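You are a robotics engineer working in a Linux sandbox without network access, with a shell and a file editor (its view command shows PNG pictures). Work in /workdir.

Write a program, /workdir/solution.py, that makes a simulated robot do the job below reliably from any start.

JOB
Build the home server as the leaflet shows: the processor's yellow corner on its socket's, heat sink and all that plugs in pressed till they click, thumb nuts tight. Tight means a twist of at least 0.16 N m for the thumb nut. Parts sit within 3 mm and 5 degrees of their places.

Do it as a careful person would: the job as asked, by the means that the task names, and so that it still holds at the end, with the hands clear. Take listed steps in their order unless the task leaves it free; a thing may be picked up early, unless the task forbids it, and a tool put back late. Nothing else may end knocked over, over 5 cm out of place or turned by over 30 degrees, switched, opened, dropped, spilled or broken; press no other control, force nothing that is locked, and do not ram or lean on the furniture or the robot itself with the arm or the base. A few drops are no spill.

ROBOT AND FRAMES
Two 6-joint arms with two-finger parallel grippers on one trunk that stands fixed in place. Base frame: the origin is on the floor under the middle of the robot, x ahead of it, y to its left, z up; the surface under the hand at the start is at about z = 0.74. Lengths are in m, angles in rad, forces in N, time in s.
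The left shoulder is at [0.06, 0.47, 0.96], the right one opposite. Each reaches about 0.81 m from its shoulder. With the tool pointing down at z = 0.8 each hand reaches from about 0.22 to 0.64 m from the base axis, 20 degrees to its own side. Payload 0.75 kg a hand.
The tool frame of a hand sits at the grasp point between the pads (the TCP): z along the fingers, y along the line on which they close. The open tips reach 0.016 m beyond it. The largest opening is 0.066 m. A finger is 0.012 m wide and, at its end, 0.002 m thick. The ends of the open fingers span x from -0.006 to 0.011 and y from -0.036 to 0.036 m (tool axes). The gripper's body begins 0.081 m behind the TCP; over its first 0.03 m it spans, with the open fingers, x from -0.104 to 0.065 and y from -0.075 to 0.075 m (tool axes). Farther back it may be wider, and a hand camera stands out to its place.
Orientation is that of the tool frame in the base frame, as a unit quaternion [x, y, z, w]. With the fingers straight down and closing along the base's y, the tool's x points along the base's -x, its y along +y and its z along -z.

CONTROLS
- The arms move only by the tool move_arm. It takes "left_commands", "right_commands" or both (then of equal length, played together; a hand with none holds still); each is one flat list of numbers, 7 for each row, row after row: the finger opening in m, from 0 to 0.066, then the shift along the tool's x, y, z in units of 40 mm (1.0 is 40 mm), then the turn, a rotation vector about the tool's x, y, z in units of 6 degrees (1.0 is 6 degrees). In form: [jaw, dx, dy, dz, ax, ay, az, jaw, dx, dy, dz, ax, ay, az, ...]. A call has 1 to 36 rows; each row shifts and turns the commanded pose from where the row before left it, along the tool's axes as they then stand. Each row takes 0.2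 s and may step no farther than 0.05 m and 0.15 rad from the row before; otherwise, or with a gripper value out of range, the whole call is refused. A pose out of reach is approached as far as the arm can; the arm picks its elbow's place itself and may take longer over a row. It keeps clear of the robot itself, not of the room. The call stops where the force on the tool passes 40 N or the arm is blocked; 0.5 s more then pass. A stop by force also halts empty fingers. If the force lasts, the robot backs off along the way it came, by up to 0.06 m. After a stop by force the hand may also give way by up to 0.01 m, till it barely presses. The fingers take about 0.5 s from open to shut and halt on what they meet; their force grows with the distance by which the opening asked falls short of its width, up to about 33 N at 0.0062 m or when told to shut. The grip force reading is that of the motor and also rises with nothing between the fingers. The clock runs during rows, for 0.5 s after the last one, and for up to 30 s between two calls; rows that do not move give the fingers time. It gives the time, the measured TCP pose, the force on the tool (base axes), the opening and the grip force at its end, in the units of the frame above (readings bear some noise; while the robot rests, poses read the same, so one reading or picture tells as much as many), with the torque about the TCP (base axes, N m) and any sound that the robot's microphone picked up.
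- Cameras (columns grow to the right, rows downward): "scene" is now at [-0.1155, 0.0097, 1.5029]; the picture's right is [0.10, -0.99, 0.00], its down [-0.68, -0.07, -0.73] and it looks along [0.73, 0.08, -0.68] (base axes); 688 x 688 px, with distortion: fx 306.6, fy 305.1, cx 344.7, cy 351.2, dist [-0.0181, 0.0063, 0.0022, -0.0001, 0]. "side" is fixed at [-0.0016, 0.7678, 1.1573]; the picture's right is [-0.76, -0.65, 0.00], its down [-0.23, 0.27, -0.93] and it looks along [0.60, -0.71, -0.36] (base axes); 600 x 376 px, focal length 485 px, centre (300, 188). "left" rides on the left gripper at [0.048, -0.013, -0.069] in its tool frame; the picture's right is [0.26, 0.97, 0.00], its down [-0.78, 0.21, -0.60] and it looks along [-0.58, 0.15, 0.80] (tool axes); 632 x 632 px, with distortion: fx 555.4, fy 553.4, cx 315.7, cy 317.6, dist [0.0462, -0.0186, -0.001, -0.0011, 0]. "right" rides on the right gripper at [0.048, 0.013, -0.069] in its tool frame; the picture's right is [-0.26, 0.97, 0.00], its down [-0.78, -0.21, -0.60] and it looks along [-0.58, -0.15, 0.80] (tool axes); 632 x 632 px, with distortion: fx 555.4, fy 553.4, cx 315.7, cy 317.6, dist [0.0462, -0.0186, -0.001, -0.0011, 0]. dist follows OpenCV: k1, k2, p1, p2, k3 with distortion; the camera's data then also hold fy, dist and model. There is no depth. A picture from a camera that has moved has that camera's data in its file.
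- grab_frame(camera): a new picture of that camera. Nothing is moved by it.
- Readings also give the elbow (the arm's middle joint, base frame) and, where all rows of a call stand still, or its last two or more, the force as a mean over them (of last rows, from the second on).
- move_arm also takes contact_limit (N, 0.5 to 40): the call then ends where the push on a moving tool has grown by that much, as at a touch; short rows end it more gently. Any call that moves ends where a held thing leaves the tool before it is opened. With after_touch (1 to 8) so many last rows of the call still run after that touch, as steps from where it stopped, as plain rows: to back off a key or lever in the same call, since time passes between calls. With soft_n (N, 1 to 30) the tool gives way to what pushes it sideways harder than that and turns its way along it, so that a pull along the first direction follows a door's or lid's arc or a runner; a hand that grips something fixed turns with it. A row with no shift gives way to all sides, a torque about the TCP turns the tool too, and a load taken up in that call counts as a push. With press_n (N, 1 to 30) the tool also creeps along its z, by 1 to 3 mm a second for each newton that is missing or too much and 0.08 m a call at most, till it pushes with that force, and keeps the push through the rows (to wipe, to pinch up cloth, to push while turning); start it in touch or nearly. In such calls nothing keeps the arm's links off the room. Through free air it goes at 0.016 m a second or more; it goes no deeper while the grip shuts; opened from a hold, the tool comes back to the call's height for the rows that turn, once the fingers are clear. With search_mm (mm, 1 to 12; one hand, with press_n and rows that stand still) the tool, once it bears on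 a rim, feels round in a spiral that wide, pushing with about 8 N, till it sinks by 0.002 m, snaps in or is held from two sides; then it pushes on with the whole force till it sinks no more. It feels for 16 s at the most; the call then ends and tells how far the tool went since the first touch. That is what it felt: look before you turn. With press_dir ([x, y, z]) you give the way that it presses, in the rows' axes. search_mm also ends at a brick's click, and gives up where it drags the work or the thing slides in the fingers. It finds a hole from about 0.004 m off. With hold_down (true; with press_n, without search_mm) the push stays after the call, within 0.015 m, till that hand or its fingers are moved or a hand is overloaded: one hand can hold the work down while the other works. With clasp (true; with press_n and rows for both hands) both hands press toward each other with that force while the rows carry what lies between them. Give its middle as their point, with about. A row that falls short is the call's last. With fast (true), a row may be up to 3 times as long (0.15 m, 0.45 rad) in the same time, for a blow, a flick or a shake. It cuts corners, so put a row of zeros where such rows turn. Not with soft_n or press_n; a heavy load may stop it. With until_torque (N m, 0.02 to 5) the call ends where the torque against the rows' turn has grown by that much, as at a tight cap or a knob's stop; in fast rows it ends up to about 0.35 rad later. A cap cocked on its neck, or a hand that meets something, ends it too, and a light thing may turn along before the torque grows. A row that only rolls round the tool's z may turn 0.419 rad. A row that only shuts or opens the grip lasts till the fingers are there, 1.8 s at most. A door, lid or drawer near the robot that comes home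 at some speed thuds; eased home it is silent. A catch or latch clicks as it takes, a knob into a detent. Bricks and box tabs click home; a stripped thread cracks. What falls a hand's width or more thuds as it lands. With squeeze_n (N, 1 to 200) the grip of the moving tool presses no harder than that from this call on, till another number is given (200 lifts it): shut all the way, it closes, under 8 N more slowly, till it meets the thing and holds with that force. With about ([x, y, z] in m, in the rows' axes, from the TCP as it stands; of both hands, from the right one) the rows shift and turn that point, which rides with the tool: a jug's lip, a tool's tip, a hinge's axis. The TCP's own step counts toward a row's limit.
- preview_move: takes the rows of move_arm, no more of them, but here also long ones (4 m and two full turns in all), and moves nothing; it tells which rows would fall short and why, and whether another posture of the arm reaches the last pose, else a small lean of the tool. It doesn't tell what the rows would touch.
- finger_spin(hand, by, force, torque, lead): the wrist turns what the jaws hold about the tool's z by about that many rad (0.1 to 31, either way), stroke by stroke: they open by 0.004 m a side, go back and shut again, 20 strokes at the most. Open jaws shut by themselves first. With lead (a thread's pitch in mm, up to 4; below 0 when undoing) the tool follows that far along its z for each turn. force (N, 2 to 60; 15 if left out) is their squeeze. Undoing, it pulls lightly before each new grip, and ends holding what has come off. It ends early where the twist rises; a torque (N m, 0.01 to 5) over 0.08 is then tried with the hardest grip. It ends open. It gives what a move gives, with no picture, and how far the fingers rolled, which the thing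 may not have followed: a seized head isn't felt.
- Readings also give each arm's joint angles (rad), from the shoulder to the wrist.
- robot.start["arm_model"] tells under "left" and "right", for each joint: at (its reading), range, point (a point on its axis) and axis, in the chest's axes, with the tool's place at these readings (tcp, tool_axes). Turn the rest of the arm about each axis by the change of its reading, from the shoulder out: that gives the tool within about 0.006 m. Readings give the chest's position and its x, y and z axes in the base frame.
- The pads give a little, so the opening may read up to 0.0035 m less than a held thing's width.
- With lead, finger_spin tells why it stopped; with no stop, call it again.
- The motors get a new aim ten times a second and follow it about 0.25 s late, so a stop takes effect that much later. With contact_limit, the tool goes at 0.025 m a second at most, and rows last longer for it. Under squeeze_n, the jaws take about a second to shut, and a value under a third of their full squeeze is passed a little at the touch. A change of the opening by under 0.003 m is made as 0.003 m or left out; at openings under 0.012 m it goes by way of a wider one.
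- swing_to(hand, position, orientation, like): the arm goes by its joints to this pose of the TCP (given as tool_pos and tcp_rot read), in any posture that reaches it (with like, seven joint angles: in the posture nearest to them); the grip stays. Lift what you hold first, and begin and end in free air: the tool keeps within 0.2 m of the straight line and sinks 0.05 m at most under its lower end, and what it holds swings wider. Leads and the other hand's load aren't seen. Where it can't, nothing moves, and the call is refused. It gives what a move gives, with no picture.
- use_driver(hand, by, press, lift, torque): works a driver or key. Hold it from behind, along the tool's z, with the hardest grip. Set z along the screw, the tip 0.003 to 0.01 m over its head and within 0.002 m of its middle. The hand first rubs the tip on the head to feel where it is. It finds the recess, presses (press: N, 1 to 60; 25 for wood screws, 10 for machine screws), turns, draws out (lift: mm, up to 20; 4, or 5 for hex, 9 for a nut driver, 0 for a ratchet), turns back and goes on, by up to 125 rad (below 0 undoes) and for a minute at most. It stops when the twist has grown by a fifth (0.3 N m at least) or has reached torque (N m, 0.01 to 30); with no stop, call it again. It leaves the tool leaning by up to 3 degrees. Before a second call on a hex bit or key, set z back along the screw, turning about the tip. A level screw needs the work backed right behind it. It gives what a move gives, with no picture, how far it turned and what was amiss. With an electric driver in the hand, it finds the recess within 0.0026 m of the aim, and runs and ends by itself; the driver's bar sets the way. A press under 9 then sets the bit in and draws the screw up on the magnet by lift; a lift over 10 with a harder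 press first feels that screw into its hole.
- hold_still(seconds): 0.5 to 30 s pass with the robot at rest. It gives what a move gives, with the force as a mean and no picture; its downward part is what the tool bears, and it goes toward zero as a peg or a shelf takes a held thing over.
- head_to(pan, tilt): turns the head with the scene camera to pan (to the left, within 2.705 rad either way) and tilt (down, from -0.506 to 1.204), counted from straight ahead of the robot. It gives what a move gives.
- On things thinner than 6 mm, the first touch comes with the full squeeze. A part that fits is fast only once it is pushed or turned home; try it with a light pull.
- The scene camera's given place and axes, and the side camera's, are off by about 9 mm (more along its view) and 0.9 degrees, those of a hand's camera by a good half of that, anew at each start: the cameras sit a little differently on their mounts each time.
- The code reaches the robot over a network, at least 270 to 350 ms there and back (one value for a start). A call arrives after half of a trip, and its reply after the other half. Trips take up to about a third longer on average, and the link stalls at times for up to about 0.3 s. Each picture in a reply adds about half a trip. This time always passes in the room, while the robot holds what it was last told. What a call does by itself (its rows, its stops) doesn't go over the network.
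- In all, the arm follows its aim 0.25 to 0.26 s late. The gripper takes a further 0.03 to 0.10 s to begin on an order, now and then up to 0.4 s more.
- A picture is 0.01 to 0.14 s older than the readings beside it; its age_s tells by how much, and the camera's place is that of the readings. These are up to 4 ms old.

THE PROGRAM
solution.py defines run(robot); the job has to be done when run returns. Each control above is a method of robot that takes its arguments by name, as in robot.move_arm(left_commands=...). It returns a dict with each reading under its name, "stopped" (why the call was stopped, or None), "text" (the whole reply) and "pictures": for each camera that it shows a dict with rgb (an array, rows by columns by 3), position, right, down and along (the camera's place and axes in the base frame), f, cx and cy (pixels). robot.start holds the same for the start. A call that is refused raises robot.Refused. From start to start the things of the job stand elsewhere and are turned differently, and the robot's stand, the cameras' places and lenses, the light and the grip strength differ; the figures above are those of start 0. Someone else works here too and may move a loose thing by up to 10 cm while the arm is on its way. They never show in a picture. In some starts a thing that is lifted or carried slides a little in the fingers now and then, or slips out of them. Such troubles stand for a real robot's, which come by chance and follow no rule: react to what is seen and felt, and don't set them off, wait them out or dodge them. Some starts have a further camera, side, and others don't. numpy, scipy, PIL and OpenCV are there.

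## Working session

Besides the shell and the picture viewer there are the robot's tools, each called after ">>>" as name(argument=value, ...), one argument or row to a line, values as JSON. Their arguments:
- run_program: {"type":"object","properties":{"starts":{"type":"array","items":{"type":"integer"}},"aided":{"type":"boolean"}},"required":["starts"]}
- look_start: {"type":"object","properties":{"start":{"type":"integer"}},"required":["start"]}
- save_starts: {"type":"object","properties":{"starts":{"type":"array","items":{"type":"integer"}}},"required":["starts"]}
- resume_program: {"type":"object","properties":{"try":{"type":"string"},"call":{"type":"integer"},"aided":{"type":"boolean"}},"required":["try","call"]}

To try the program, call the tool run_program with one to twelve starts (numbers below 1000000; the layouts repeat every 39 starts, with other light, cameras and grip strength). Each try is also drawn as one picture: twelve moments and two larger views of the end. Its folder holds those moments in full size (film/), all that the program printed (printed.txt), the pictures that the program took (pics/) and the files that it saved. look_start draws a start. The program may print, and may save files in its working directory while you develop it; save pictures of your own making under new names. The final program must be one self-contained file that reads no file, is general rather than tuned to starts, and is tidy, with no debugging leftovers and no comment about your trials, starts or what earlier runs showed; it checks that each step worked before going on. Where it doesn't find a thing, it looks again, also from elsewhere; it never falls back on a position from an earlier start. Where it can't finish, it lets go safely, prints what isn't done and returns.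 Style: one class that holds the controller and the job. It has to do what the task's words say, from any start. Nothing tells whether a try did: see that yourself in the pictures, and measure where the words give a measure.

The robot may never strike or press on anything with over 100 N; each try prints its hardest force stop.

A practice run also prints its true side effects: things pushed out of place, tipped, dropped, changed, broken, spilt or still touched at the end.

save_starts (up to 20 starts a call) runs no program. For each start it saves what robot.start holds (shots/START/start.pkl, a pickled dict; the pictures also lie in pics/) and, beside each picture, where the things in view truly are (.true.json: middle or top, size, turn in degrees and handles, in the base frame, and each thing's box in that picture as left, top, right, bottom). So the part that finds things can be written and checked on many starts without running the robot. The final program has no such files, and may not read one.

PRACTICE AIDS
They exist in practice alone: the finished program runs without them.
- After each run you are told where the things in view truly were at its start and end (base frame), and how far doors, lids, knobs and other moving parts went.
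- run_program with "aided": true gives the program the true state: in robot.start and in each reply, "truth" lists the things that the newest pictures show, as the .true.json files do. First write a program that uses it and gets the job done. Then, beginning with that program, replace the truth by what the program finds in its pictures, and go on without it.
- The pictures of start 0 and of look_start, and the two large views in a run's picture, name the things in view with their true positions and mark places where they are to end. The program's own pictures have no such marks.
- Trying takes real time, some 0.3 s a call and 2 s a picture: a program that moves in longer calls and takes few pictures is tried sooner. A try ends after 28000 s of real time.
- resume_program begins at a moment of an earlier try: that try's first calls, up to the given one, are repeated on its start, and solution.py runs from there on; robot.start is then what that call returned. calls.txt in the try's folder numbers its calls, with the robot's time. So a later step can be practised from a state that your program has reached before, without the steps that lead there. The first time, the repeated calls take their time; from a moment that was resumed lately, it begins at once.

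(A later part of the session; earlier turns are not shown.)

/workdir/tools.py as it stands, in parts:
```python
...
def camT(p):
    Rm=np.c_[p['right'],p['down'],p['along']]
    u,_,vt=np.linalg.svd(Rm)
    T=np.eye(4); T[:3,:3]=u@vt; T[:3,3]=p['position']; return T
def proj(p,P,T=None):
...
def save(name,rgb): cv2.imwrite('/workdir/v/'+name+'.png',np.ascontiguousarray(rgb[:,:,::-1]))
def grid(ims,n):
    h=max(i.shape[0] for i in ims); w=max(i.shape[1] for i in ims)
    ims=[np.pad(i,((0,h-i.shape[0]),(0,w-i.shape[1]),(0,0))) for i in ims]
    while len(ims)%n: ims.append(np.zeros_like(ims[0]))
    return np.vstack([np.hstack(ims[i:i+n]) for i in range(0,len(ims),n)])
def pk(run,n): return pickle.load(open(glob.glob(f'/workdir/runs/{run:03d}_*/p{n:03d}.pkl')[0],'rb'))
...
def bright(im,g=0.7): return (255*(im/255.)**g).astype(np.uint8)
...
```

View /workdir/v/m.png

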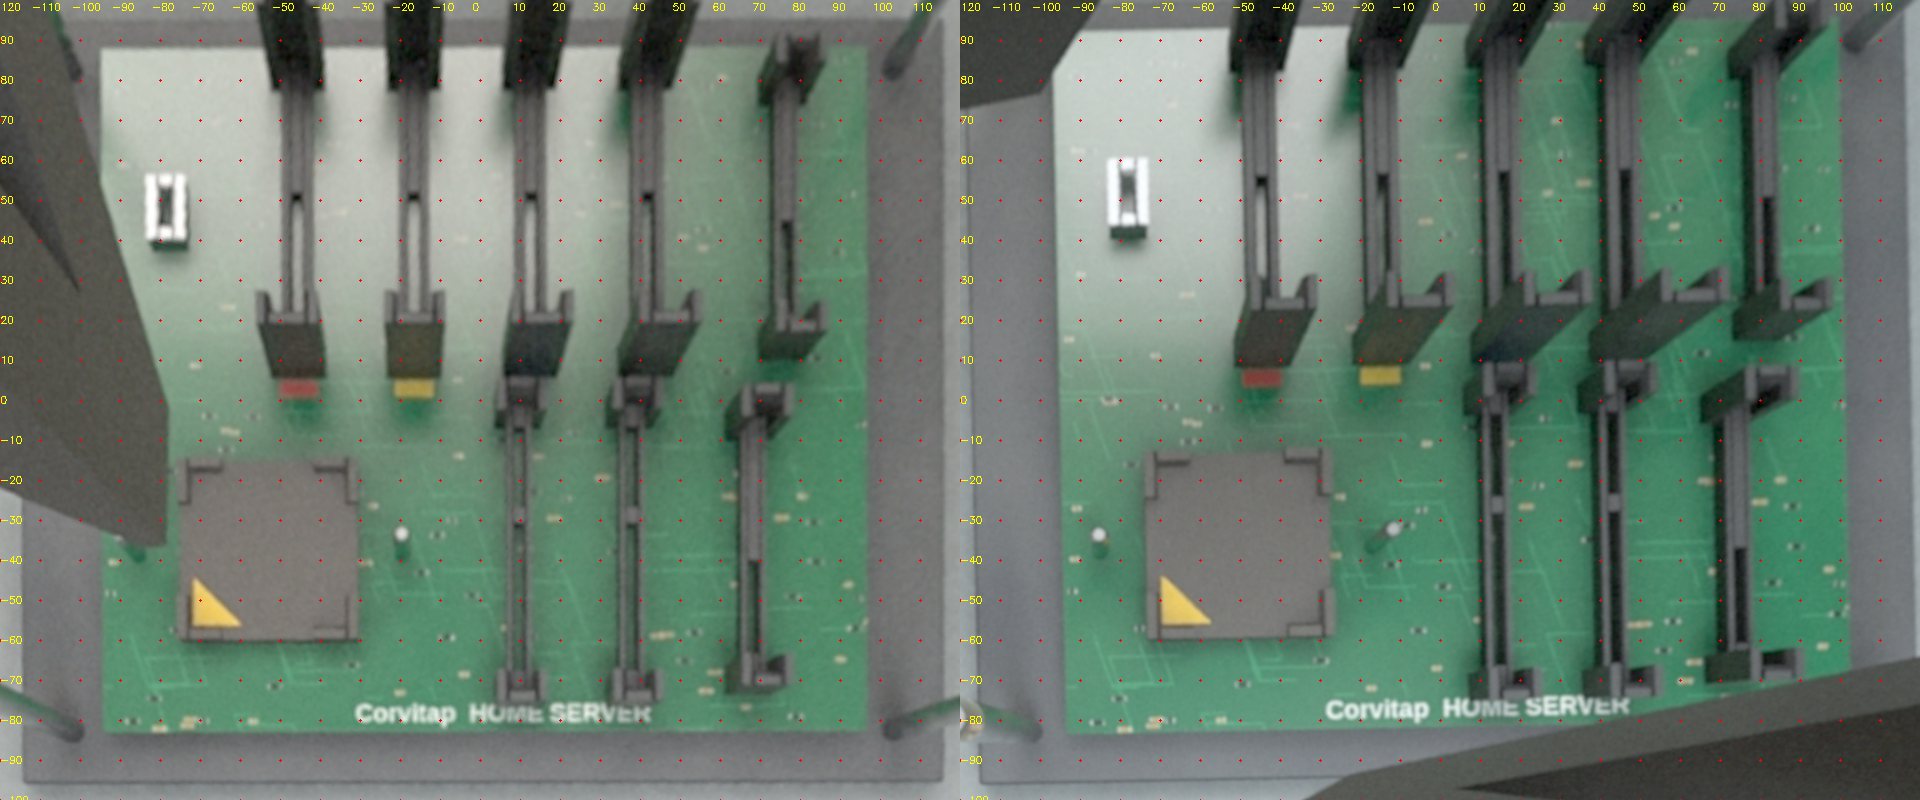

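```bash
cd /workdir && cat > src/a_geom.py <<'EOF'
import cv2
import numpy as np
from scipy.spatial.transform import Rotation

MM = 0.001
DEG = np.pi / 180
DOWN = np.diag([-1.0, 1.0, -1.0])


# ---------------------------------------------------------------- poses

def rot(axis, angle):
    return Rotation.from_euler(axis, angle).as_matrix()


def rotvec(matrix):
    return Rotation.from_matrix(matrix).as_rotvec()


def frame(place=(0, 0, 0), axes=None):
    pose = np.eye(4)
    pose[:3, 3] = place
    if axes is not None:
        pose[:3, :3] = axes
    return pose


def twist(six):
    return frame(six[:3], Rotation.from_rotvec(six[3:]).as_matrix())


def untwist(pose):
    return np.r_[pose[:3, 3], rotvec(pose[:3, :3])]


def inv(pose):
    return frame(-pose[:3, :3].T @ pose[:3, 3], pose[:3, :3].T)


def carry(pose, points):
    return np.asarray(points, float) @ pose[:3, :3].T + pose[:3, 3]


def yaw_of(pose):
    return np.arctan2(pose[1, 0], pose[0, 0])


def wrap(angle, period=2 * np.pi):
    return (angle + period / 2) % period - period / 2


def norm(vector):
    return float(np.linalg.norm(vector))
EOF
cat > src/c_vision.py <<'EOF'
# ---------------------------------------------------------------- seeing

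def camera_pose(pic):
    u, _, vt = np.linalg.svd(np.c_[pic["right"], pic["down"], pic["along"]])
    return frame(pic["position"], u @ vt)


def pixels(pic, points):
    """Where points, given in the camera's frame, show in its picture."""
    depth = np.maximum(points[..., 2], 1e-3)
    x, y = np.clip(points[..., 0] / depth, -2, 2), np.clip(points[..., 1] / depth, -2, 2)
    k1, k2, p1, p2, k3 = pic.get("dist", np.zeros(5))
    r2 = np.minimum(x * x + y * y, 2.5)
    gain = 1 + r2 * (k1 + r2 * (k2 + r2 * k3))
    u = x * gain + 2 * p1 * x * y + p2 * (r2 + 2 * x * x)
    v = y * gain + p1 * (r2 + 2 * y * y) + 2 * p2 * x * y
    return np.stack([pic["f"] * u + pic["cx"], pic.get("fy", pic["f"]) * v + pic["cy"]], -1)


def sight_lines(pic, uv):
    lens = np.array([[pic["f"], 0, pic["cx"]], [0, pic.get("fy", pic["f"]), pic["cy"]], [0, 0, 1]])
    flat = cv2.undistortPoints(np.asarray(uv, float).reshape(-1, 1, 2), lens,
                               np.asarray(pic.get("dist", np.zeros(5)), float)).reshape(-1, 2)
    return np.c_[flat, np.ones(len(flat))]


def solid(blocks, spacing=2.5):
    """A rigid model of boxes and upright rods, with points along the edges that are to be matched."""
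    low = np.array([b["span"][0::2] for b in blocks], float) * MM
    high = np.array([b["span"][1::2] for b in blocks], float) * MM
    model = {"low": np.minimum(low, high), "high": np.maximum(low, high),
             "round": np.array([b["round"] for b in blocks]),
             "colour": np.array([b["colour"] for b in blocks], float),
             "trust": np.array([b["trust"] for b in blocks], float), "spacing": spacing}
    size = (model["high"] - model["low"]) / MM
    which, share, along = [], [], []
    for k in np.flatnonzero(model["trust"] > 0):
        if model["round"][k]:
            count = max(10, int(np.pi * size[k, 0] / spacing))
            a = np.arange(count) * 2 * np.pi / count
            for level in (0, 1):
                which.append(np.full(count, k))
                share.append(np.c_[0.5 + 0.5 * np.cos(a), 0.5 + 0.5 * np.sin(a), np.full(count, level)])
                along.append(np.c_[-np.sin(a), np.cos(a), np.zeros(count)])
            continue
        for axis in range(3):
            count = int(size[k, axis] / spacing / (1 + size[k, axis] / 150) + 0.4)
            for corner in ((0, 0), (0, 1), (1, 0), (1, 1)) if count else ():
                row = np.insert(np.tile(np.array(corner, float), (count, 1)), axis,
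                                (np.arange(count) + 0.5) / count, 1)
                which.append(np.full(count, k))
                share.append(row)
                along.append(np.tile(np.eye(3)[axis], (count, 1)))
    model["edges"] = [np.concatenate(part) for part in (which, share, along)] if which else None
    return model


def trace(scene, lines):
    """Depth and colour of what the sight lines meet first; scene lists (model, its pose in the camera)."""
    depth = np.full(len(lines), np.inf)
    colour = np.tile(np.array(TABLE, float), (len(lines), 1))
    for model, pose in scene:
        eye = inv(pose)[:3, 3].astype(np.float32)
        way = (lines @ pose[:3, :3]).astype(np.float32)
        way[np.abs(way) < 1e-7] = 1e-7
        ends = (np.stack([model["low"].min(0), model["high"].max(0)])[:, None] - eye) / way
        some = np.flatnonzero(ends.min(0).max(1) < ends.max(0).min(1))
        if not len(some):
            continue
        way = way[some]
        low, high = (model["low"] - eye).astype(np.float32), (model["high"] - eye).astype(np.float32)
        enter, leave = [], []
        for axis in range(3):
            a, b = low[:, axis] / way[:, axis, None], high[:, axis] / way[:, axis, None]
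            enter.append(np.minimum(a, b))
            leave.append(np.maximum(a, b))
        side_in, side_out = np.maximum(enter[0], enter[1]), np.minimum(leave[0], leave[1])
        rods = model["round"]
        if rods.any():
            middle, radius = (low[rods, :2] + high[rods, :2]) / 2, (high[rods, 0] - low[rods, 0]) / 2
            square = (way[:, :2] ** 2).sum(1)[:, None]
            miss = way[:, :1] * middle[:, 1] - way[:, 1:2] * middle[:, 0]
            room = radius ** 2 * square - miss ** 2
            half, nearest = np.sqrt(np.maximum(room, 0)) / square, way[:, :2] @ middle.T / square
            side_in[:, rods], side_out[:, rods] = np.where(room > 0, nearest - half, np.inf), nearest + half
        first = np.maximum(side_in, enter[2])
        first[(first >= np.minimum(side_out, leave[2])) | (first < 0.005)] = np.inf
        k = first.argmin(1)
        rows = np.arange(len(k))
        front = first[rows, k] < depth[some]
        from_above = (enter[2][rows, k] >= side_in[rows, k]) & (way[:, 2] < 0)
        depth[some[front]] = first[rows, k][front]
        colour[some[front]] = (model["colour"][k] * np.where(from_above, 1.0, 0.62)[:, None])[front]
    return depth, colour


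def outline(pic, model, pose, others=(), most=900):
    """The model's edge points that should show, each with its normal and the colour step across it."""
    which, share, along = model["edges"]
    eye = inv(pose)[:3, 3]
    for k in np.flatnonzero(model["round"] & (model["trust"] > 0)):
        size = model["high"][k] - model["low"][k]
        count = int(size[2] / MM / model["spacing"] / 1.5)
        away = eye[:2] - (model["low"][k, :2] + size[:2] / 2)
        if count and norm(away) > size[0]:
            for side in (-1, 1):
                a = np.arctan2(away[1], away[0]) + side * np.arccos(size[0] / 2 / norm(away))
                rim = np.tile([0.5 + 0.5 * np.cos(a), 0.5 + 0.5 * np.sin(a)], (count, 1))
                which = np.r_[which, np.full(count, k)]
                share = np.r_[share, np.c_[rim, (np.arange(count) + 0.5) / count]]
                along = np.r_[along, np.tile([0.0, 0.0, 1.0], (count, 1))]
    points = model["low"][which] + share * (model["high"] - model["low"])[which]
    seen = carry(pose, points)
    uv = pixels(pic, seen)
    height, width = pic["rgb"].shape[:2]
    keep = (seen[:, 2] > 0.02) & (uv > 4).all(1) & (uv[:, 0] < width - 5) & (uv[:, 1] < height - 5)
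    if "hidden" in pic:
        at = np.clip(uv.astype(int), 0, [width - 1, height - 1])
        keep &= seen[:, 2] < pic["hidden"][at[:, 1], at[:, 0]]
    keep = np.flatnonzero(keep)
    if len(keep) > 3 * most:
        keep = keep[np.random.default_rng(0).permutation(len(keep))[:3 * most]]
    which, share, points, seen, uv = which[keep], share[keep], points[keep], seen[keep], uv[keep]
    step = pixels(pic, seen + 1e-4 * along[keep] @ pose[:3, :3].T) - uv
    normal = np.c_[step[:, 1], -step[:, 0]] / np.maximum(np.linalg.norm(step, axis=1), 1e-9)[:, None]
    line, aside = seen / seen[:, 2:], np.c_[normal / pic["f"], np.zeros(len(uv))]
    scene = [(model, pose), *others]
    depth, colour = trace(scene, np.r_[line - 1.3 * aside, line + 1.3 * aside])
    depth, colour = depth.reshape(2, -1), colour.reshape(2, -1, 3)
    gap = (depth - seen[:, 2]) / seen[:, 2]
    change = colour[1] - colour[0]
    shiny = np.isnan(change[:, 0])
    strength = np.where(shiny, 60, np.linalg.norm(np.nan_to_num(change), axis=1))
    free = trace(scene, line)[0] > seen[:, 2] * 0.994
    good = np.flatnonzero(free & (gap.min(0) > -0.03) & (np.abs(gap).min(0) < 0.05) & (strength > 15))
    return {"points": points[good], "normal": normal[good], "uv": uv[good], "which": which[good],
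            "share": share[good], "shiny": shiny[good],
            "change": np.nan_to_num(change[good]) / strength[good, None],
            "weight": model["trust"][which[good]] * np.minimum(strength[good] / 60, 1)}


def smooth(pic, blur):
    """The picture, blurred and brought to a common brightness."""
    key = ("smooth", blur)
    if key not in pic:
        image = cv2.GaussianBlur(pic["rgb"].astype(np.float32), (0, 0), blur)
        pic[key] = image * (170 / max(float(np.percentile(image[::8, ::8], 92)), 40))
    return pic[key]


def edge_response(steps, edges):
    """How well colour steps (edges by places by 3) agree with those that the model expects."""
    size = np.linalg.norm(steps, axis=-1)
    agree = (steps * edges["change"][:, None]).sum(-1)
    agree = agree - 0.4 * np.sqrt(np.maximum(size ** 2 - agree ** 2, 0))
    return np.maximum(np.where(edges["shiny"][:, None], 0.8 * size, agree), 0)


def candidates(pic, edges, reach, blur):
    """Offsets along each normal at which the picture has a fitting edge, and their worth (0 to 1)."""
    ticks = np.arange(-reach - 2, reach + 3, dtype=np.float32)
    at = (edges["uv"][:, None] + ticks[None, :, None] * edges["normal"][:, None]).astype(np.float32)
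    tangent = (edges["normal"][:, None, ::-1] * [1, -1]).astype(np.float32)
    image = smooth(pic, blur)
    values = sum(cv2.remap(image, at + k * tangent, None, cv2.INTER_LINEAR, borderMode=cv2.BORDER_REPLICATE)
                 for k in (-1.5, 0, 1.5)) / 3
    response = edge_response((values[:, 2:] - values[:, :-2]) / 2, edges)
    before, here, after = response[:, :-2], response[:, 1:-1], response[:, 2:]
    peak = (here > before) & (here >= after)
    offset = ticks[2:-2] + np.where(peak, (after - before) / np.maximum(4 * here - 2 * before - 2 * after, 1e-6), 0)
    return offset, peak * here ** 2 / (here ** 2 + (4.0 / max(blur, 1)) ** 2)


def pixel_rates(pic, pose, edges):
    """How far each edge point moves along its normal for a small twist of the model in its own frame."""
    seen = carry(pose, edges["points"])
    n = edges["normal"] * pic["f"] / seen[:, 2:]
    push = np.c_[n, -(n * seen[:, :2]).sum(1) / seen[:, 2]] @ pose[:3, :3]
    return np.c_[push, np.cross(edges["points"], push)]


def fit(pic, model, pose, doubt, others=(), reaches=(8, 4, 2)):
    """Draws a model onto the picture's edges from a guess whose errors have the covariance doubt.

    Gives the pose in the camera, the information that the picture holds on it, and the share of edges found."""
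    guess, belief = pose, np.linalg.inv(doubt)
    found = {"pose": pose, "info": np.zeros((6, 6)), "share": 0.0, "count": 0}
    for reach in reaches:
        edges = outline(pic, model, pose, others)
        if len(edges["uv"]) < 8:
            return found
        offset, worth = candidates(pic, edges, reach + 1, 0.8 if reach < 6 else 1.3)
        rates = pixel_rates(pic, pose, edges)
        drift, move = untwist(inv(guess) @ pose), np.zeros(6)
        for spread in np.geomspace(max(reach / 2, 0.7), max(reach / 6, 0.6), 6):
            near = worth * np.exp(-0.5 * ((offset - (rates @ move)[:, None]) / spread) ** 2)
            total = near.sum(1)
            aim = (near * offset).sum(1) / np.maximum(total, 1e-9)
            weight = edges["weight"] * total / (total + 0.25) / (1.5 * spread) ** 2
            info = rates.T @ (weight[:, None] * rates)
            move = np.linalg.solve(info + belief, rates.T @ (weight * aim) - belief @ drift)
        pose = pose @ twist(move)
        hit = (worth * (np.abs(offset - (rates @ move)[:, None]) < 1.2)).max(1)
        found = {"pose": pose, "info": info, "count": float(hit @ edges["weight"]), "edges": edges, "hit": hit,
                 "share": float(hit @ edges["weight"] / edges["weight"].sum())}
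    return found


def gradients(pic, blur):
    key = ("gradients", blur)
    if key not in pic:
        image = smooth(pic, blur)
        pic[key] = np.stack([cv2.Sobel(image, -1, *order, ksize=3) / 8 for order in ((1, 0), (0, 1))], 2)
    return pic[key]


def agreement(pic, edges, uv, blur):
    """The share of edges found with the edge points put at uv (edges by guesses by 2), for each guess."""
    height, width = pic["rgb"].shape[:2]
    at = np.clip(np.rint(uv).astype(np.int32), 0, [width - 1, height - 1])
    both = gradients(pic, blur)[at[..., 1], at[..., 0]]
    normal = edges["normal"].astype(np.float32)[:, None, :, None]
    across = both[:, :, 0] * normal[:, :, 0] + both[:, :, 1] * normal[:, :, 1]
    lengthwise = both[:, :, 0] * normal[:, :, 1] - both[:, :, 1] * normal[:, :, 0]
    response = np.maximum(edge_response(across, edges) - 0.7 * np.linalg.norm(lengthwise, axis=-1), 0)
    return edges["weight"] @ (response / (response + 8.0 / blur)) / edges["weight"].sum()


def seek(pic, model, pose, doubt, others=(), tries=2500, keep=3):
    """Like fit, for a guess that may be many pixels off: tries poses drawn from the doubt and fits the best."""
    edges = outline(pic, model, pose, others)
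    if len(edges["uv"]) < 8:
        return fit(pic, model, pose, doubt, others)
    random = np.random.default_rng(1)
    few = random.permutation(len(edges["uv"]))[:140]
    edges = {key: value[few] for key, value in edges.items()}
    root = np.linalg.cholesky(doubt)
    base = pixels(pic, carry(pose, edges["points"]))
    rates = np.stack([pixels(pic, carry(pose @ twist(0.05 * column), edges["points"])) - base
                      for column in root.T], 1) / 0.05
    spread = np.sqrt((rates ** 2).sum(1).mean())
    if spread < 2.5:
        return fit(pic, model, pose, doubt, others)
    draws, shrink = random.standard_normal((tries, 6)) * 1.15, 1.0
    draws[0] = 0
    for blur in [b for b in (6.0, 3.5) if b < spread / 2.5] + [2.0]:
        score = agreement(pic, edges, base[:, None] + np.einsum("gk,ekc->egc", draws, rates), blur)
        best = draws[np.argsort(0.002 * (draws ** 2).sum(1) - score)[:25]]
        shrink = min(shrink * 0.6, 1.5 * blur / spread)
        draws = np.repeat(best, tries // 50, 0) + shrink * random.standard_normal((25 * (tries // 50), 6))
        draws[:25] = best
    starts = []
    for draw in best:
        if len(starts) < keep and all(np.abs(np.einsum("k,ekc->ec", draw - s, rates)).mean() > 2.5 for s in starts):
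            starts.append(draw)
    fits = [fit(pic, model, pose @ twist(root @ draw), doubt, others, (8, 3)) for draw in starts]
    winner = max(fits, key=lambda found: found["share"])
    return fit(pic, model, winner["pose"], doubt, others, (3, 2))
EOF
cat > m2.py <<'EOF'
# parametric measuring of models from many pictures
from tools import *
exec(open('src/a_geom.py').read()); TABLE=(135,150,155); exec(open('src/c_vision.py').read())
import scipy.sparse as sp
def box(x0,x1,y0,y1,z0,z1,colour,trust=1.0,round=False): return dict(span=(x0,x1,y0,y1,z0,z1),colour=colour,trust=trust,round=round)
def rod(x,y,r,z0,z1,colour,trust=1.0): return box(x-r,x+r,y-r,y+r,z0,z1,colour,trust,True)
SHINY=(np.nan,)*3
def pdoubt(pose,mm,deg,mm2=0):
    "doubt of body pose from camera errors: rotation about a point near the camera"
    A=adj(inv(pose)); return A@np.diag([(mm*MM)**2]*3+[(deg*DEG)**2]*3)@A.T
def adj(T):
    R_=T[:3,:3]; t=T[:3,3]; S=np.array([[0,-t[2],t[1]],[t[2],0,-t[0]],[-t[1],t[0],0]])
    return np.block([[R_,S@R_],[np.zeros((3,3)),R_]])
def draw(pic,f,k=1,g=0.6):
    im=cv2.resize(bright(pic['rgb'],g),None,fx=k,fy=k,interpolation=cv2.INTER_CUBIC)
    if 'edges' in f:
        uv=pixels(pic,carry(f['pose'],f['edges']['points']))
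        for (u,v),h in zip(uv,f['hit']): cv2.circle(im,(int(((u+.5)*k-.5)*16),int(((v+.5)*k-.5)*16)),14,(0,255,255) if h>0.4 else (255,0,0),-1,cv2.LINE_AA,4)
    return im
def fingermask(pic):
    side=pic['cam']; m=np.full((632,632),9,np.float32)
    for poly in ([(0,222),(182,190),(182,255),(5,640),(0,640)],[(545,278),(640,330),(640,640),(575,640),(512,328)]):
        poly=np.array(poly)
        if side=='right': poly=np.c_[632-poly[:,0],poly[:,1]-10]
        cv2.fillConvexPoly(m,poly.astype(np.int32),0)
    pic['hidden']=cv2.erode(m,np.ones((17,17)))
def bundle(make,par,free,pics,poses,reaches=(6,4,3,2,2),spacing=2.0,sig=3.0):
    par=dict(par); poses=list(poses); par0=dict(par)
    for reach in reaches:
        M=solid(make(par),spacing); dl=[];
        for k in free:
            q=dict(par); q[k]+=0.01; N=make(q)
            lo=np.array([b['span'][0::2] for b in N],float)*MM; hi=np.array([b['span'][1::2] for b in N],float)*MM
            dl.append(((np.minimum(lo,hi)-M['low'])/0.01,(np.maximum(lo,hi)-M['high'])/0.01))
        Js=[];offs=[];wor=[];ws=[]
        n=len(free)+6*len(pics)
        for i,(p,T) in enumerate(zip(pics,poses)):
            e=outline(p,M,T,most=5000)
            o,w=candidates(p,e,reach+1,0.8); r=pixel_rates(p,T,e)
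            J=np.zeros((len(r),n)); J[:,len(free)+6*i:len(free)+6*i+6]=r
            for j,(a,b) in enumerate(dl): J[:,j]=(r[:,:3]*(a[e['which']]*(1-e['share'])+b[e['which']]*e['share'])).sum(1)
            Js.append(sp.csr_matrix(J));offs.append(o);wor.append(w);ws.append(e['weight'])
        J=sp.vstack(Js).tocsr();o=np.vstack(offs);w=np.vstack(wor);ew=np.concatenate(ws);x=np.zeros(n)
        P=np.diag([1/sig**2]*len(free)+([1/.05**2]*3+[1/.1**2]*3)*len(pics))
        for spread in np.geomspace(max(reach/2,.7),max(reach/6,.6),10):
            near=w*np.exp(-.5*((o-(J@x)[:,None])/spread)**2); tot=near.sum(1); aim=(near*o).sum(1)/np.maximum(tot,1e-9)
            W=ew*tot/(tot+.25)/spread**2
            H=(J.T@sp.diags(W)@J).toarray()+P
            x=np.linalg.solve(H,J.T@(W*aim))
        for j,k in enumerate(free): par[k]+=x[j]
        poses=[T@twist(x[len(free)+6*i:len(free)+6*i+6]) for i,T in enumerate(poses)]
    sd=np.sqrt(np.diag(np.linalg.inv(H)))
    print(', '.join('%s=%.2f(%.2f)'%(k,par[k],sd[j]) for j,k in enumerate(free)))
    print('rms',np.sqrt(np.average((aim-J@x)**2,weights=W)),'found',np.average(tot>0.3,weights=ew))
    return par,poses
EOF
cat > m3.py <<'EOF'
from m2 import *
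BL=(42,44,46);GR=(60,135,90)
par=dict(pz=8,bz=14,bx=94,by=84,px=103,py=83,pr=3,sx=-52,sy=-38,sh=22,sz=18,fz=21,fw=3.5,fl=10,pinx=32,pinr=1.6,pinz=34,ux=-77,uy=44,uw=5,ul=8.5,uz=22,
 d1=-45,d2=-16.5,d3=12,d4=40.5,dy=42.5,dl=38.5,dw=6.8,dz=49,dd=8.5,dt=3,dbw=4,dbz=21,
 cx=74,cy=43,nx=66,ny=-38,cl=34.5,cw=5.8,cz=32,cd=8,ct=3,cbw=3.2,cbz=21,m1=9.5,m2=37,my=-38,ml=37.5,mw=5.8,mz=28,md=8,mt=3,mbw=3.2,mbz=20)
def make(p):
    g=type('o',(),p)
    B=[box(-115,115,-95,95,0,g.pz,(75,75,82)),box(-g.bx,g.bx,-g.by,g.by,g.bz-2,g.bz,GR)]
    for sx in(-1,1):
        B.append(rod(g.sx+sx*g.pinx,g.sy,g.pinr,g.bz,g.pinz,SHINY,0.5))
        for sy in(-1,1):
            B.append(rod(sx*g.px,sy*g.py,g.pr,g.pz,140,SHINY,0.6))
            B.append(box(g.sx+sx*g.sh,g.sx+sx*(g.sh-g.fw),g.sy+sy*g.sh,g.sy+sy*(g.sh-g.fl),g.sz,g.fz,(78,74,74)))
            B.append(box(g.sx+sx*g.sh,g.sx+sx*(g.sh-g.fl),g.sy+sy*g.sh,g.sy+sy*(g.sh-g.fw),g.sz,g.fz,(78,74,74)))
    B.append(box(g.sx-g.sh,g.sx+g.sh,g.sy-g.sh,g.sy+g.sh,g.bz,g.sz,(78,74,74)))
    B.append(box(g.ux-g.uw,g.ux+g.uw,g.uy-g.ul,g.uy+g.ul,g.bz,g.uz,SHINY,0.5))
    for x,y,k in [(g.d1,g.dy,'d'),(g.d2,g.dy,'d'),(g.d3,g.dy,'d'),(g.d4,g.dy,'d'),(g.cx,g.cy,'c'),(g.nx,g.ny,'c'),(g.m1,g.my,'m'),(g.m2,g.my,'m')]:
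        l,w,z,d,t,bw,bz=[p[k+a] for a in('l','w','z','d','t','bw','bz')]
        B.append(box(x-bw,x+bw,y-l+t,y+l-t,g.bz,bz,BL))
        for s in(-1,1):
            B.append(box(x-w,x+w,y+s*l,y+s*(l-t),g.bz,z,BL))
            for u in(-1,1): B.append(box(x+u*w,x+u*(w-t),y+s*l,y+s*(l-d),g.bz,z,BL))
    return B
if __name__=='__main__':
    Tc=frame([0.404,-0.019,0.74],rot('z',-89*DEG))
    pics=[pk(4,i) for i in (0,3,4,5,6,14,15,16,17)]+[pk(6,i) for i in range(17)]
    M=solid(make(par)); poses=[]; ims=[]; use=[]
    import time
    for p in pics:
        fingermask(p); T=inv(camera_pose(p))@Tc; t=time.time()
        f=seek(p,M,T,pdoubt(T,8,2)); print(round(f['share'],2),round(f['count']),round(time.time()-t,2),np.round(untwist(T@inv(f['pose']))/([MM]*3+[DEG]*3),1))
        if f['share']>0.3: poses.append(f['pose']); use.append(p)
    par,poses=bundle(make,par,list(par),use,poses,(8,6,6,4,4,3,2,2))
    M=solid(make(par)); fs=[fit(p,M,T,pdoubt(T,8,2)) for p,T in zip(use,poses)]
    print([round(f['share'],2) for f in fs])
    pickle.dump((par,poses),open('ch.pkl','wb'))
    save('m',grid([draw(use[i],fs[i]) for i in (0,1,10,14,20,23)],3))
EOF
python3 m3.py
```

```text
0.52 622 0.92 [  0.3  -1.9 -10.1   0.5   1.7  -0.7]
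0.48 486 0.69 [ -4.1 -10.4  -2.9  -1.3   2.4  -0.7]
0.57 587 0.77 [-2.5 -4.3 -8.1  0.   2.4 -0.3]
0.48 482 0.79 [  6.4 -15.2  -0.3  -2.    0.5  -1.1]
0.47 414 0.74 [-1.3 -5.3 -8.1 -0.3  2.  -0.5]
0.61 632 0.72 [-12.3  -5.8  -2.5  -1.7   0.6  -1. ]
0.58 578 0.74 [-12.2  -6.1  -2.5  -1.8   0.7  -1. ]
0.49 461 0.75 [-8.8 -9.1  1.9 -1.2  1.2  1.1]
0.5 492 0.78 [-13.7  -3.5  -1.   -1.4   1.6  -0.5]
0.45 452 0.74 [ 2.1 -0.3 -5.8  1.   1.5 -0.8]
0.42 264 0.65 [ 2.4 -5.8 -4.  -0.5  1.6 -0.8]
0.44 311 0.72 [ 3.4 -1.5 -5.6  0.9  1.3 -0.5]
0.45 340 0.73 [ 1.8 -3.4 -5.3 -0.   1.9 -0.7]
0.38 356 0.83 [ 0.7 -5.9 -2.6 -0.8  1.9 -0.7]
0.36 261 0.69 [ 2.1 -7.2 -4.  -1.4  1.7 -0.7]
0.43 178 0.61 [ 4.3 -6.3 -4.2 -1.3  1.  -1. ]
0.35 201 0.68 [ 1.  -7.4 -4.3 -1.6  2.  -1.1]
0.4 241 0.69 [-0.3 -4.6 -5.1 -0.4  2.6 -0.6]
0.51 391 0.83 [ 0.9 -5.7 -5.6 -0.5  1.8 -0.1]
0.54 535 0.79 [-13.3  -8.   -4.4  -1.8   0.2  -1.2]
0.48 266 0.64 [-10.6 -10.7  -5.8  -2.1  -0.9  -0.4]
0.56 295 0.67 [-13.   -7.1  -4.8  -1.4  -0.3  -0.1]
0.46 312 0.73 [-12.5  -4.   -1.5  -1.2   1.    0.8]
0.34 268 0.86 [-10.3  -5.9   0.1  -1.4   0.8   1.1]
0.43 350 0.71 [-12.8  -3.8  -1.1  -1.1   0.8   1. ]
0.49 425 0.65 [-13.9  -0.8   0.3  -0.6   1.3   0.6]
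pz=7.85(0.06), bz=16.21(0.06), bx=93.09(0.01), by=83.05(0.01), px=102.19(0.02), py=82.16(0.02), pr=2.82(0.01), sx=-52.08(0.02), sy=-40.01(0.01), sh=21.50(0.01), sz=21.00(0.06), fz=24.03(0.06), fw=2.11(0.02), fl=10.51(0.02), pinx=32.06(0.02), pinr=1.92(0.01), pinz=36.81(0.08), ux=-76.05(0.03), uy=41.08(0.04), uw=4.56(0.02), ul=7.53(0.03), uz=24.25(0.08), d1=-45.04(0.01), d2=-17.02(0.01), d3=11.04(0.01), d4=39.05(0.01), dy=41.08(0.01), dl=38.35(0.01), dw=6.78(0.00), dz=52.08(0.06), dd=6.96(0.01), dt=2.89(0.01), dbw=3.84(0.01), dbz=21.99(0.06), cx=72.11(0.01), cy=41.12(0.02), nx=64.08(0.01), ny=-40.00(0.01), cl=34.36(0.01), cw=5.79(0.01), cz=36.11(0.06), cd=6.99(0.02), ct=1.92(0.02), cbw=2.80(0.01), cbz=21.82(0.06), m1=7.99(0.01), m2=35.04(0.01), my=-39.99(0.01), ml=37.35(0.01), mw=5.83(0.01), mz=32.13(0.06), md=6.97(0.02), mt=1.95(0.02), mbw=2.80(0.01), mbz=21.67(0.06)
rms 0.3871495640354755 found 0.7433603161720692
[0.7, 0.75, 0.78, 0.72, 0.81, 0.76, 0.75, 0.76, 0.71, 0.62, 0.74, 0.7, 0.69, 0.69, 0.65, 0.65, 0.66, 0.68, 0.75, 0.71, 0.72, 0.8, 0.74, 0.76, 0.76, 0.73]
```

View /workdir/v/m.png

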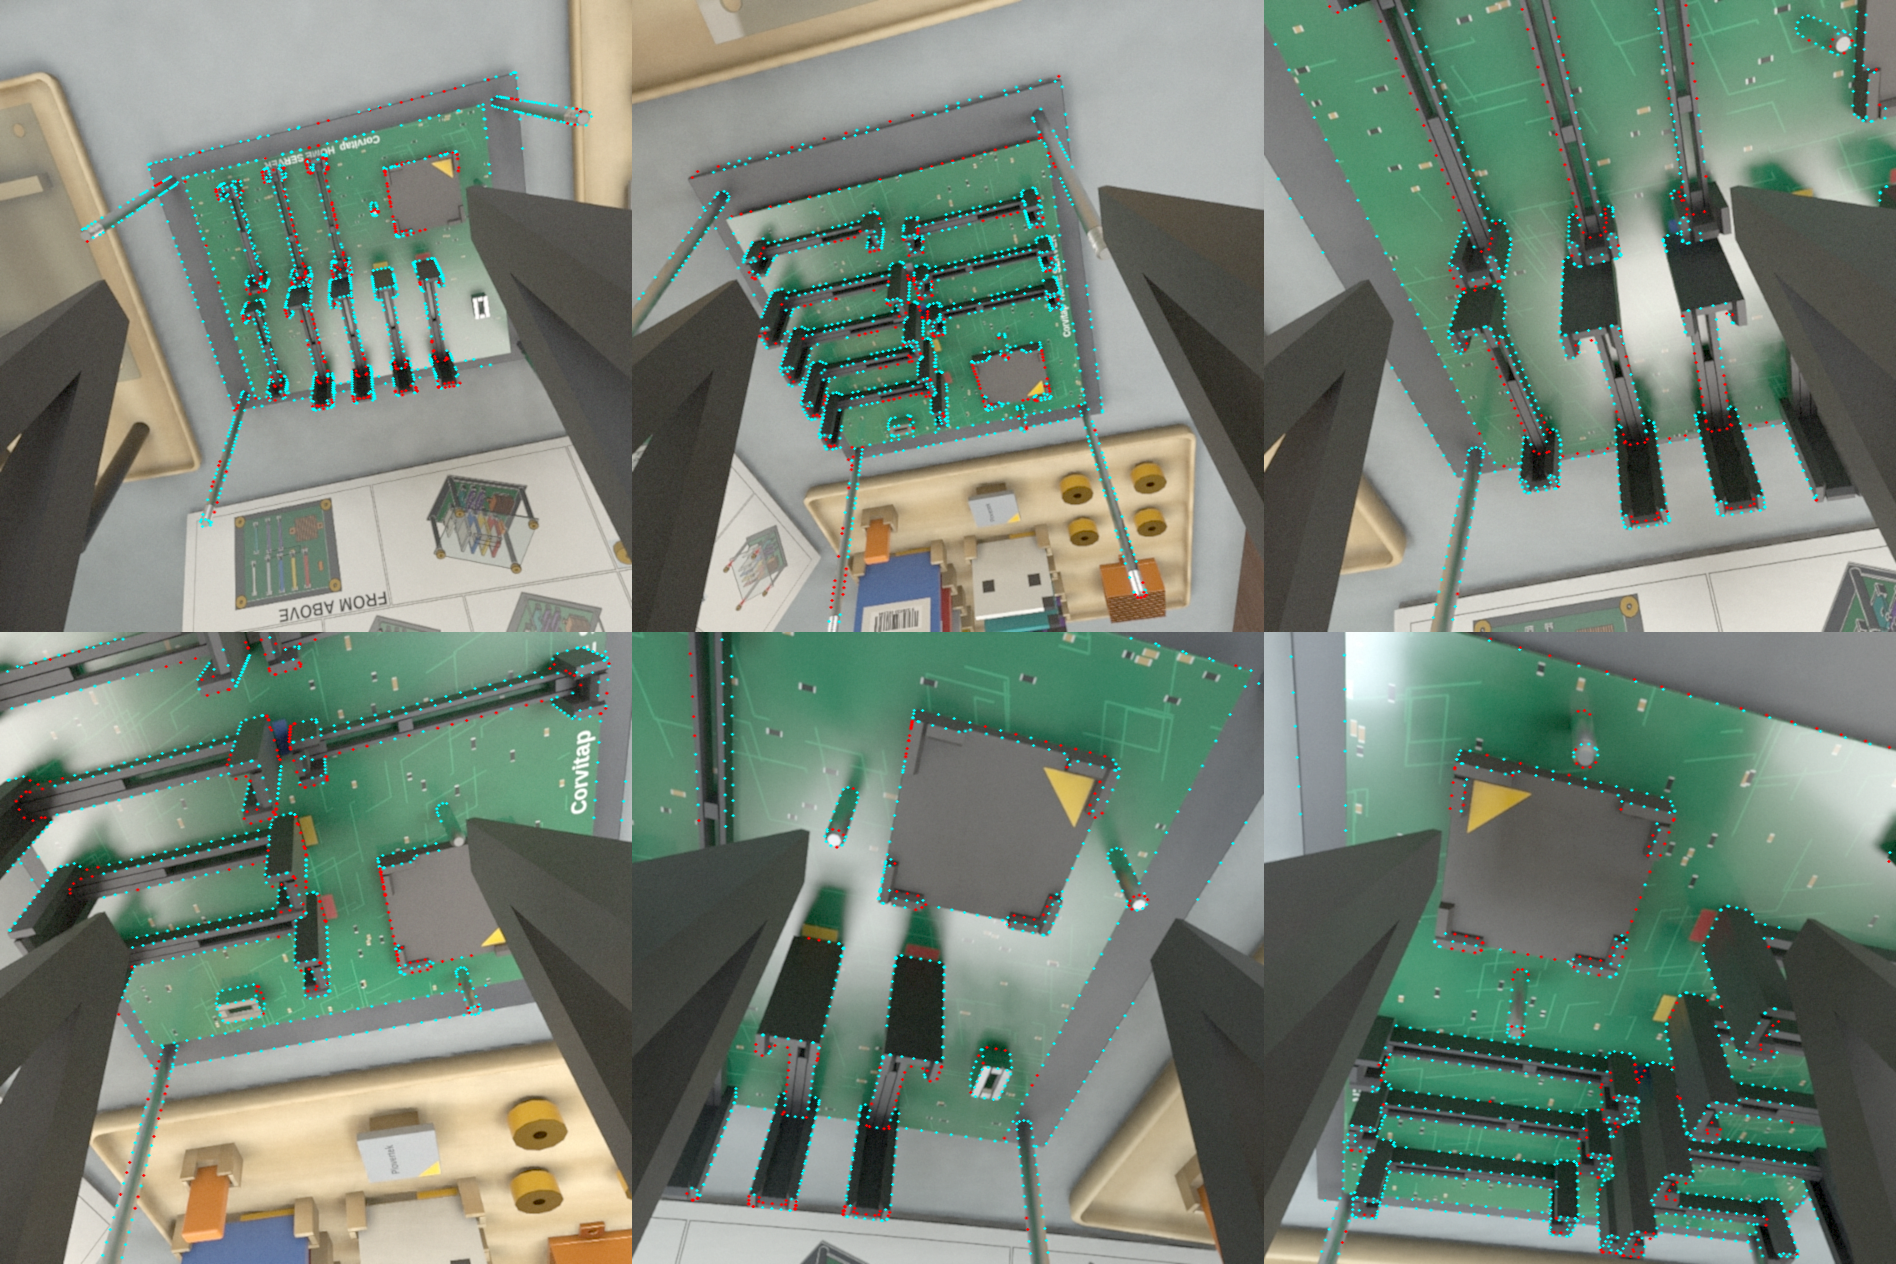

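```bash
cd /workdir && cat > m4.py <<'EOF'
from m2 import *
WOOD=(190,165,115); HOLD=(170,145,100)
par=dict(tx=130,ty=155,tz=10,tw=4,tcx=0,tcy=0,hx=-65,hy=-100,hw=25,hl=25,hz=34,ex=38,ey=7,ez=7,nr=12,nz=16,nh=3,n1x=90,n2x=30,n1y=-60,n2y=-120,cw=18,cz=20,cz0=16,pw=12,
 gw=6,gl=3.5,gd=7,gz=18,ugz=18,mz=40,nwz=65,ctz=70,dz=110,bz=46,z0=10,mk=6,bz0=12)
def make(p):
    g=type('o',(),p)
    B=[box(g.tcx-g.tx+2,g.tcx+g.tx-2,g.tcy-g.ty+2,g.tcy+g.ty-2,0,4,WOOD,0)]
    for s in(-1,1):
        B.append(box(g.tcx+s*g.tx,g.tcx+s*(g.tx-g.tw),g.tcy-g.ty+6,g.tcy+g.ty-6,0,g.tz,WOOD,0.5))
        B.append(box(g.tcx-g.tx+6,g.tcx+g.tx-6,g.tcy+s*g.ty,g.tcy+s*(g.ty-g.tw),0,g.tz,WOOD,0.5))
    B.append(box(g.hx-g.hw,g.hx+g.hw,g.hy-g.hl,g.hy+g.hl,4,g.hz,(140,70,28)))
    B.append(box(g.hx-g.ex,g.hx+g.ex,g.hy-g.ey,g.hy+g.ey,4,g.ez,(170,90,40)))
    for x in(g.n1x,g.n2x):
        for y in(g.n1y,g.n2y):
            B.append(rod(x,y,g.nr,4,g.nz,(170,135,35))); B.append(rod(x,y,g.nh,g.nz-1,g.nz+0.05,(50,38,8)))
    B.append(box(90-g.cw,90+g.cw,-g.cw,g.cw,g.cz0,g.cz,(150,155,160)))
    B.append(box(90-g.pw,90+g.pw,-g.pw,g.pw,4,g.cz0,HOLD))
    for x,y,t,l,z,c in [(-90,0,2.5,34,g.mz,(110,70,150)),(-50,0,2.5,34,g.mz,(110,70,150)),(-10,0,2.5,31,g.nwz,(55,140,140)),(30,0,2.5,31,g.ctz,(205,208,200)),
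        (30,95,3.5,35,g.dz,(70,100,185)),(-10,95,3.5,35,g.dz,(190,70,70)),(-50,95,3.5,35,g.dz,(165,168,172)),(-90,95,3.5,35,g.dz,(215,185,55)),(90,95,4,9,g.bz,(215,120,55))]:
        B.append(box(x-t,x+t,y-l,y+l,g.z0 if l>10 else g.bz0,z,c))
        if l>10: B.append(box(x-t-.1,x+t+.1,y-l-.1,y-l+g.mk,z-g.mk,z+.1,(70,70,75)))
        h=g.gz if l>10 else g.ugz
        for s in(-1,1):
            B.append(box(x-t-g.gl,x+t+g.gl,y+s*(l+g.gl),y+s*(l+.4),4,h,HOLD,0.6))
            for u in(-1,1): B.append(box(x+u*(t+g.gl),x+u*(t+.4),y+s*(l+g.gl),y+s*(l+g.gl-g.gd),4,h,HOLD,0.6))
    return B
if __name__=='__main__':
    Tc=frame([0.4,0.26,0.74],rot('z',-90*DEG))
    pics=[pk(4,i) for i in range(18,26)]+[pk(4,i) for i in (3,4,6)]+[pk(6,i) for i in (5,6,7)]
    M=solid(make(par)); poses=[]; use=[]
    for p in pics:
        fingermask(p); T=inv(camera_pose(p))@Tc
        f=seek(p,M,T,pdoubt(T,8,2)); print(round(f['share'],2),round(f['count']),np.round(untwist(T@inv(f['pose']))/([MM]*3+[DEG]*3),1))
        if f['share']>0.25: poses.append(f['pose']); use.append(p)
    par,poses=bundle(make,par,[k for k in par if k not in('dz','gw')],use,poses,(12,10,8,8,6,6,4,4,3,2,2))
    M=solid(make(par)); fs=[fit(p,M,T,pdoubt(T,8,2)) for p,T in zip(use,poses)]
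    print([round(f['share'],2) for f in fs])
    pickle.dump((par,poses),open('tr.pkl','wb'))
    save('m',grid([draw(use[i],fs[i]) for i in (0,1,4,7,8,11)],3))
EOF
python3 m4.py
```

```text
0.36 328 [-12.8  -1.7  -2.4  -0.3   2.7   0.7]
0.39 335 [-10.   -2.5  -2.8   1.1   1.5   1.3]
0.47 380 [-8.7 -0.2 -2.5  2.4  0.8  0.7]
0.41 408 [-10.4  -7.7  -1.8  -1.7   1.    1.1]
0.47 459 [-11.2 -11.4   0.7  -2.5   0.6  -1.1]
0.43 442 [-9.5 -9.1 -3.9 -2.  -0.9 -0.4]
0.51 451 [ -5.5 -11.5  -5.7  -1.2  -2.   -1.5]
0.42 433 [-1.3 -8.8 -5.4  0.2 -2.2 -2. ]
0.46 366 [ 7.9 -7.4 -4.4 -0.7  0.7 -0.6]
0.45 117 [ 14.5 -20.4   5.9  -2.7   0.5   0.1]
0.56 470 [ 5.  -4.9 -0.2 -0.5  1.2 -0.7]
0.3 157 [16.4 -3.4  2.3 -0.9 -1.  -0.1]
0.32 151 [ 7.3 -4.1 -1.3 -0.8  0.6 -0.5]
0.37 124 [ 7.5 -3.6 -2.5 -0.5  0.3 -0.8]
tx=129.92(0.02), ty=149.99(0.03), tz=12.05(0.04), tw=3.53(0.03), tcx=5.00(0.02), tcy=-4.82(0.03), hx=-65.06(0.03), hy=-100.09(0.03), hw=24.86(0.03), hl=24.75(0.02), hz=32.60(0.07), ex=38.09(0.05), ey=6.85(0.05), ez=7.77(0.18), nr=12.20(0.01), nz=17.69(0.03), nh=2.95(0.02), n1x=90.01(0.03), n2x=30.01(0.03), n1y=-65.07(0.02), n2y=-120.07(0.03), cw=18.06(0.02), cz=20.01(0.04), cz0=15.92(0.06), pw=15.96(0.04), gl=5.04(0.01), gd=10.10(0.03), gz=23.57(0.03), ugz=20.50(0.06), mz=39.76(0.03), nwz=64.78(0.04), ctz=69.94(0.03), bz=45.20(0.05), z0=3.86(0.05), mk=8.51(0.02), bz0=13.37(0.19)
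rms 0.4480968556074252 found 0.6351560909632958
[0.57, 0.68, 0.72, 0.65, 0.61, 0.61, 0.72, 0.63, 0.71, 0.69, 0.71, 0.61, 0.6, 0.63]
```

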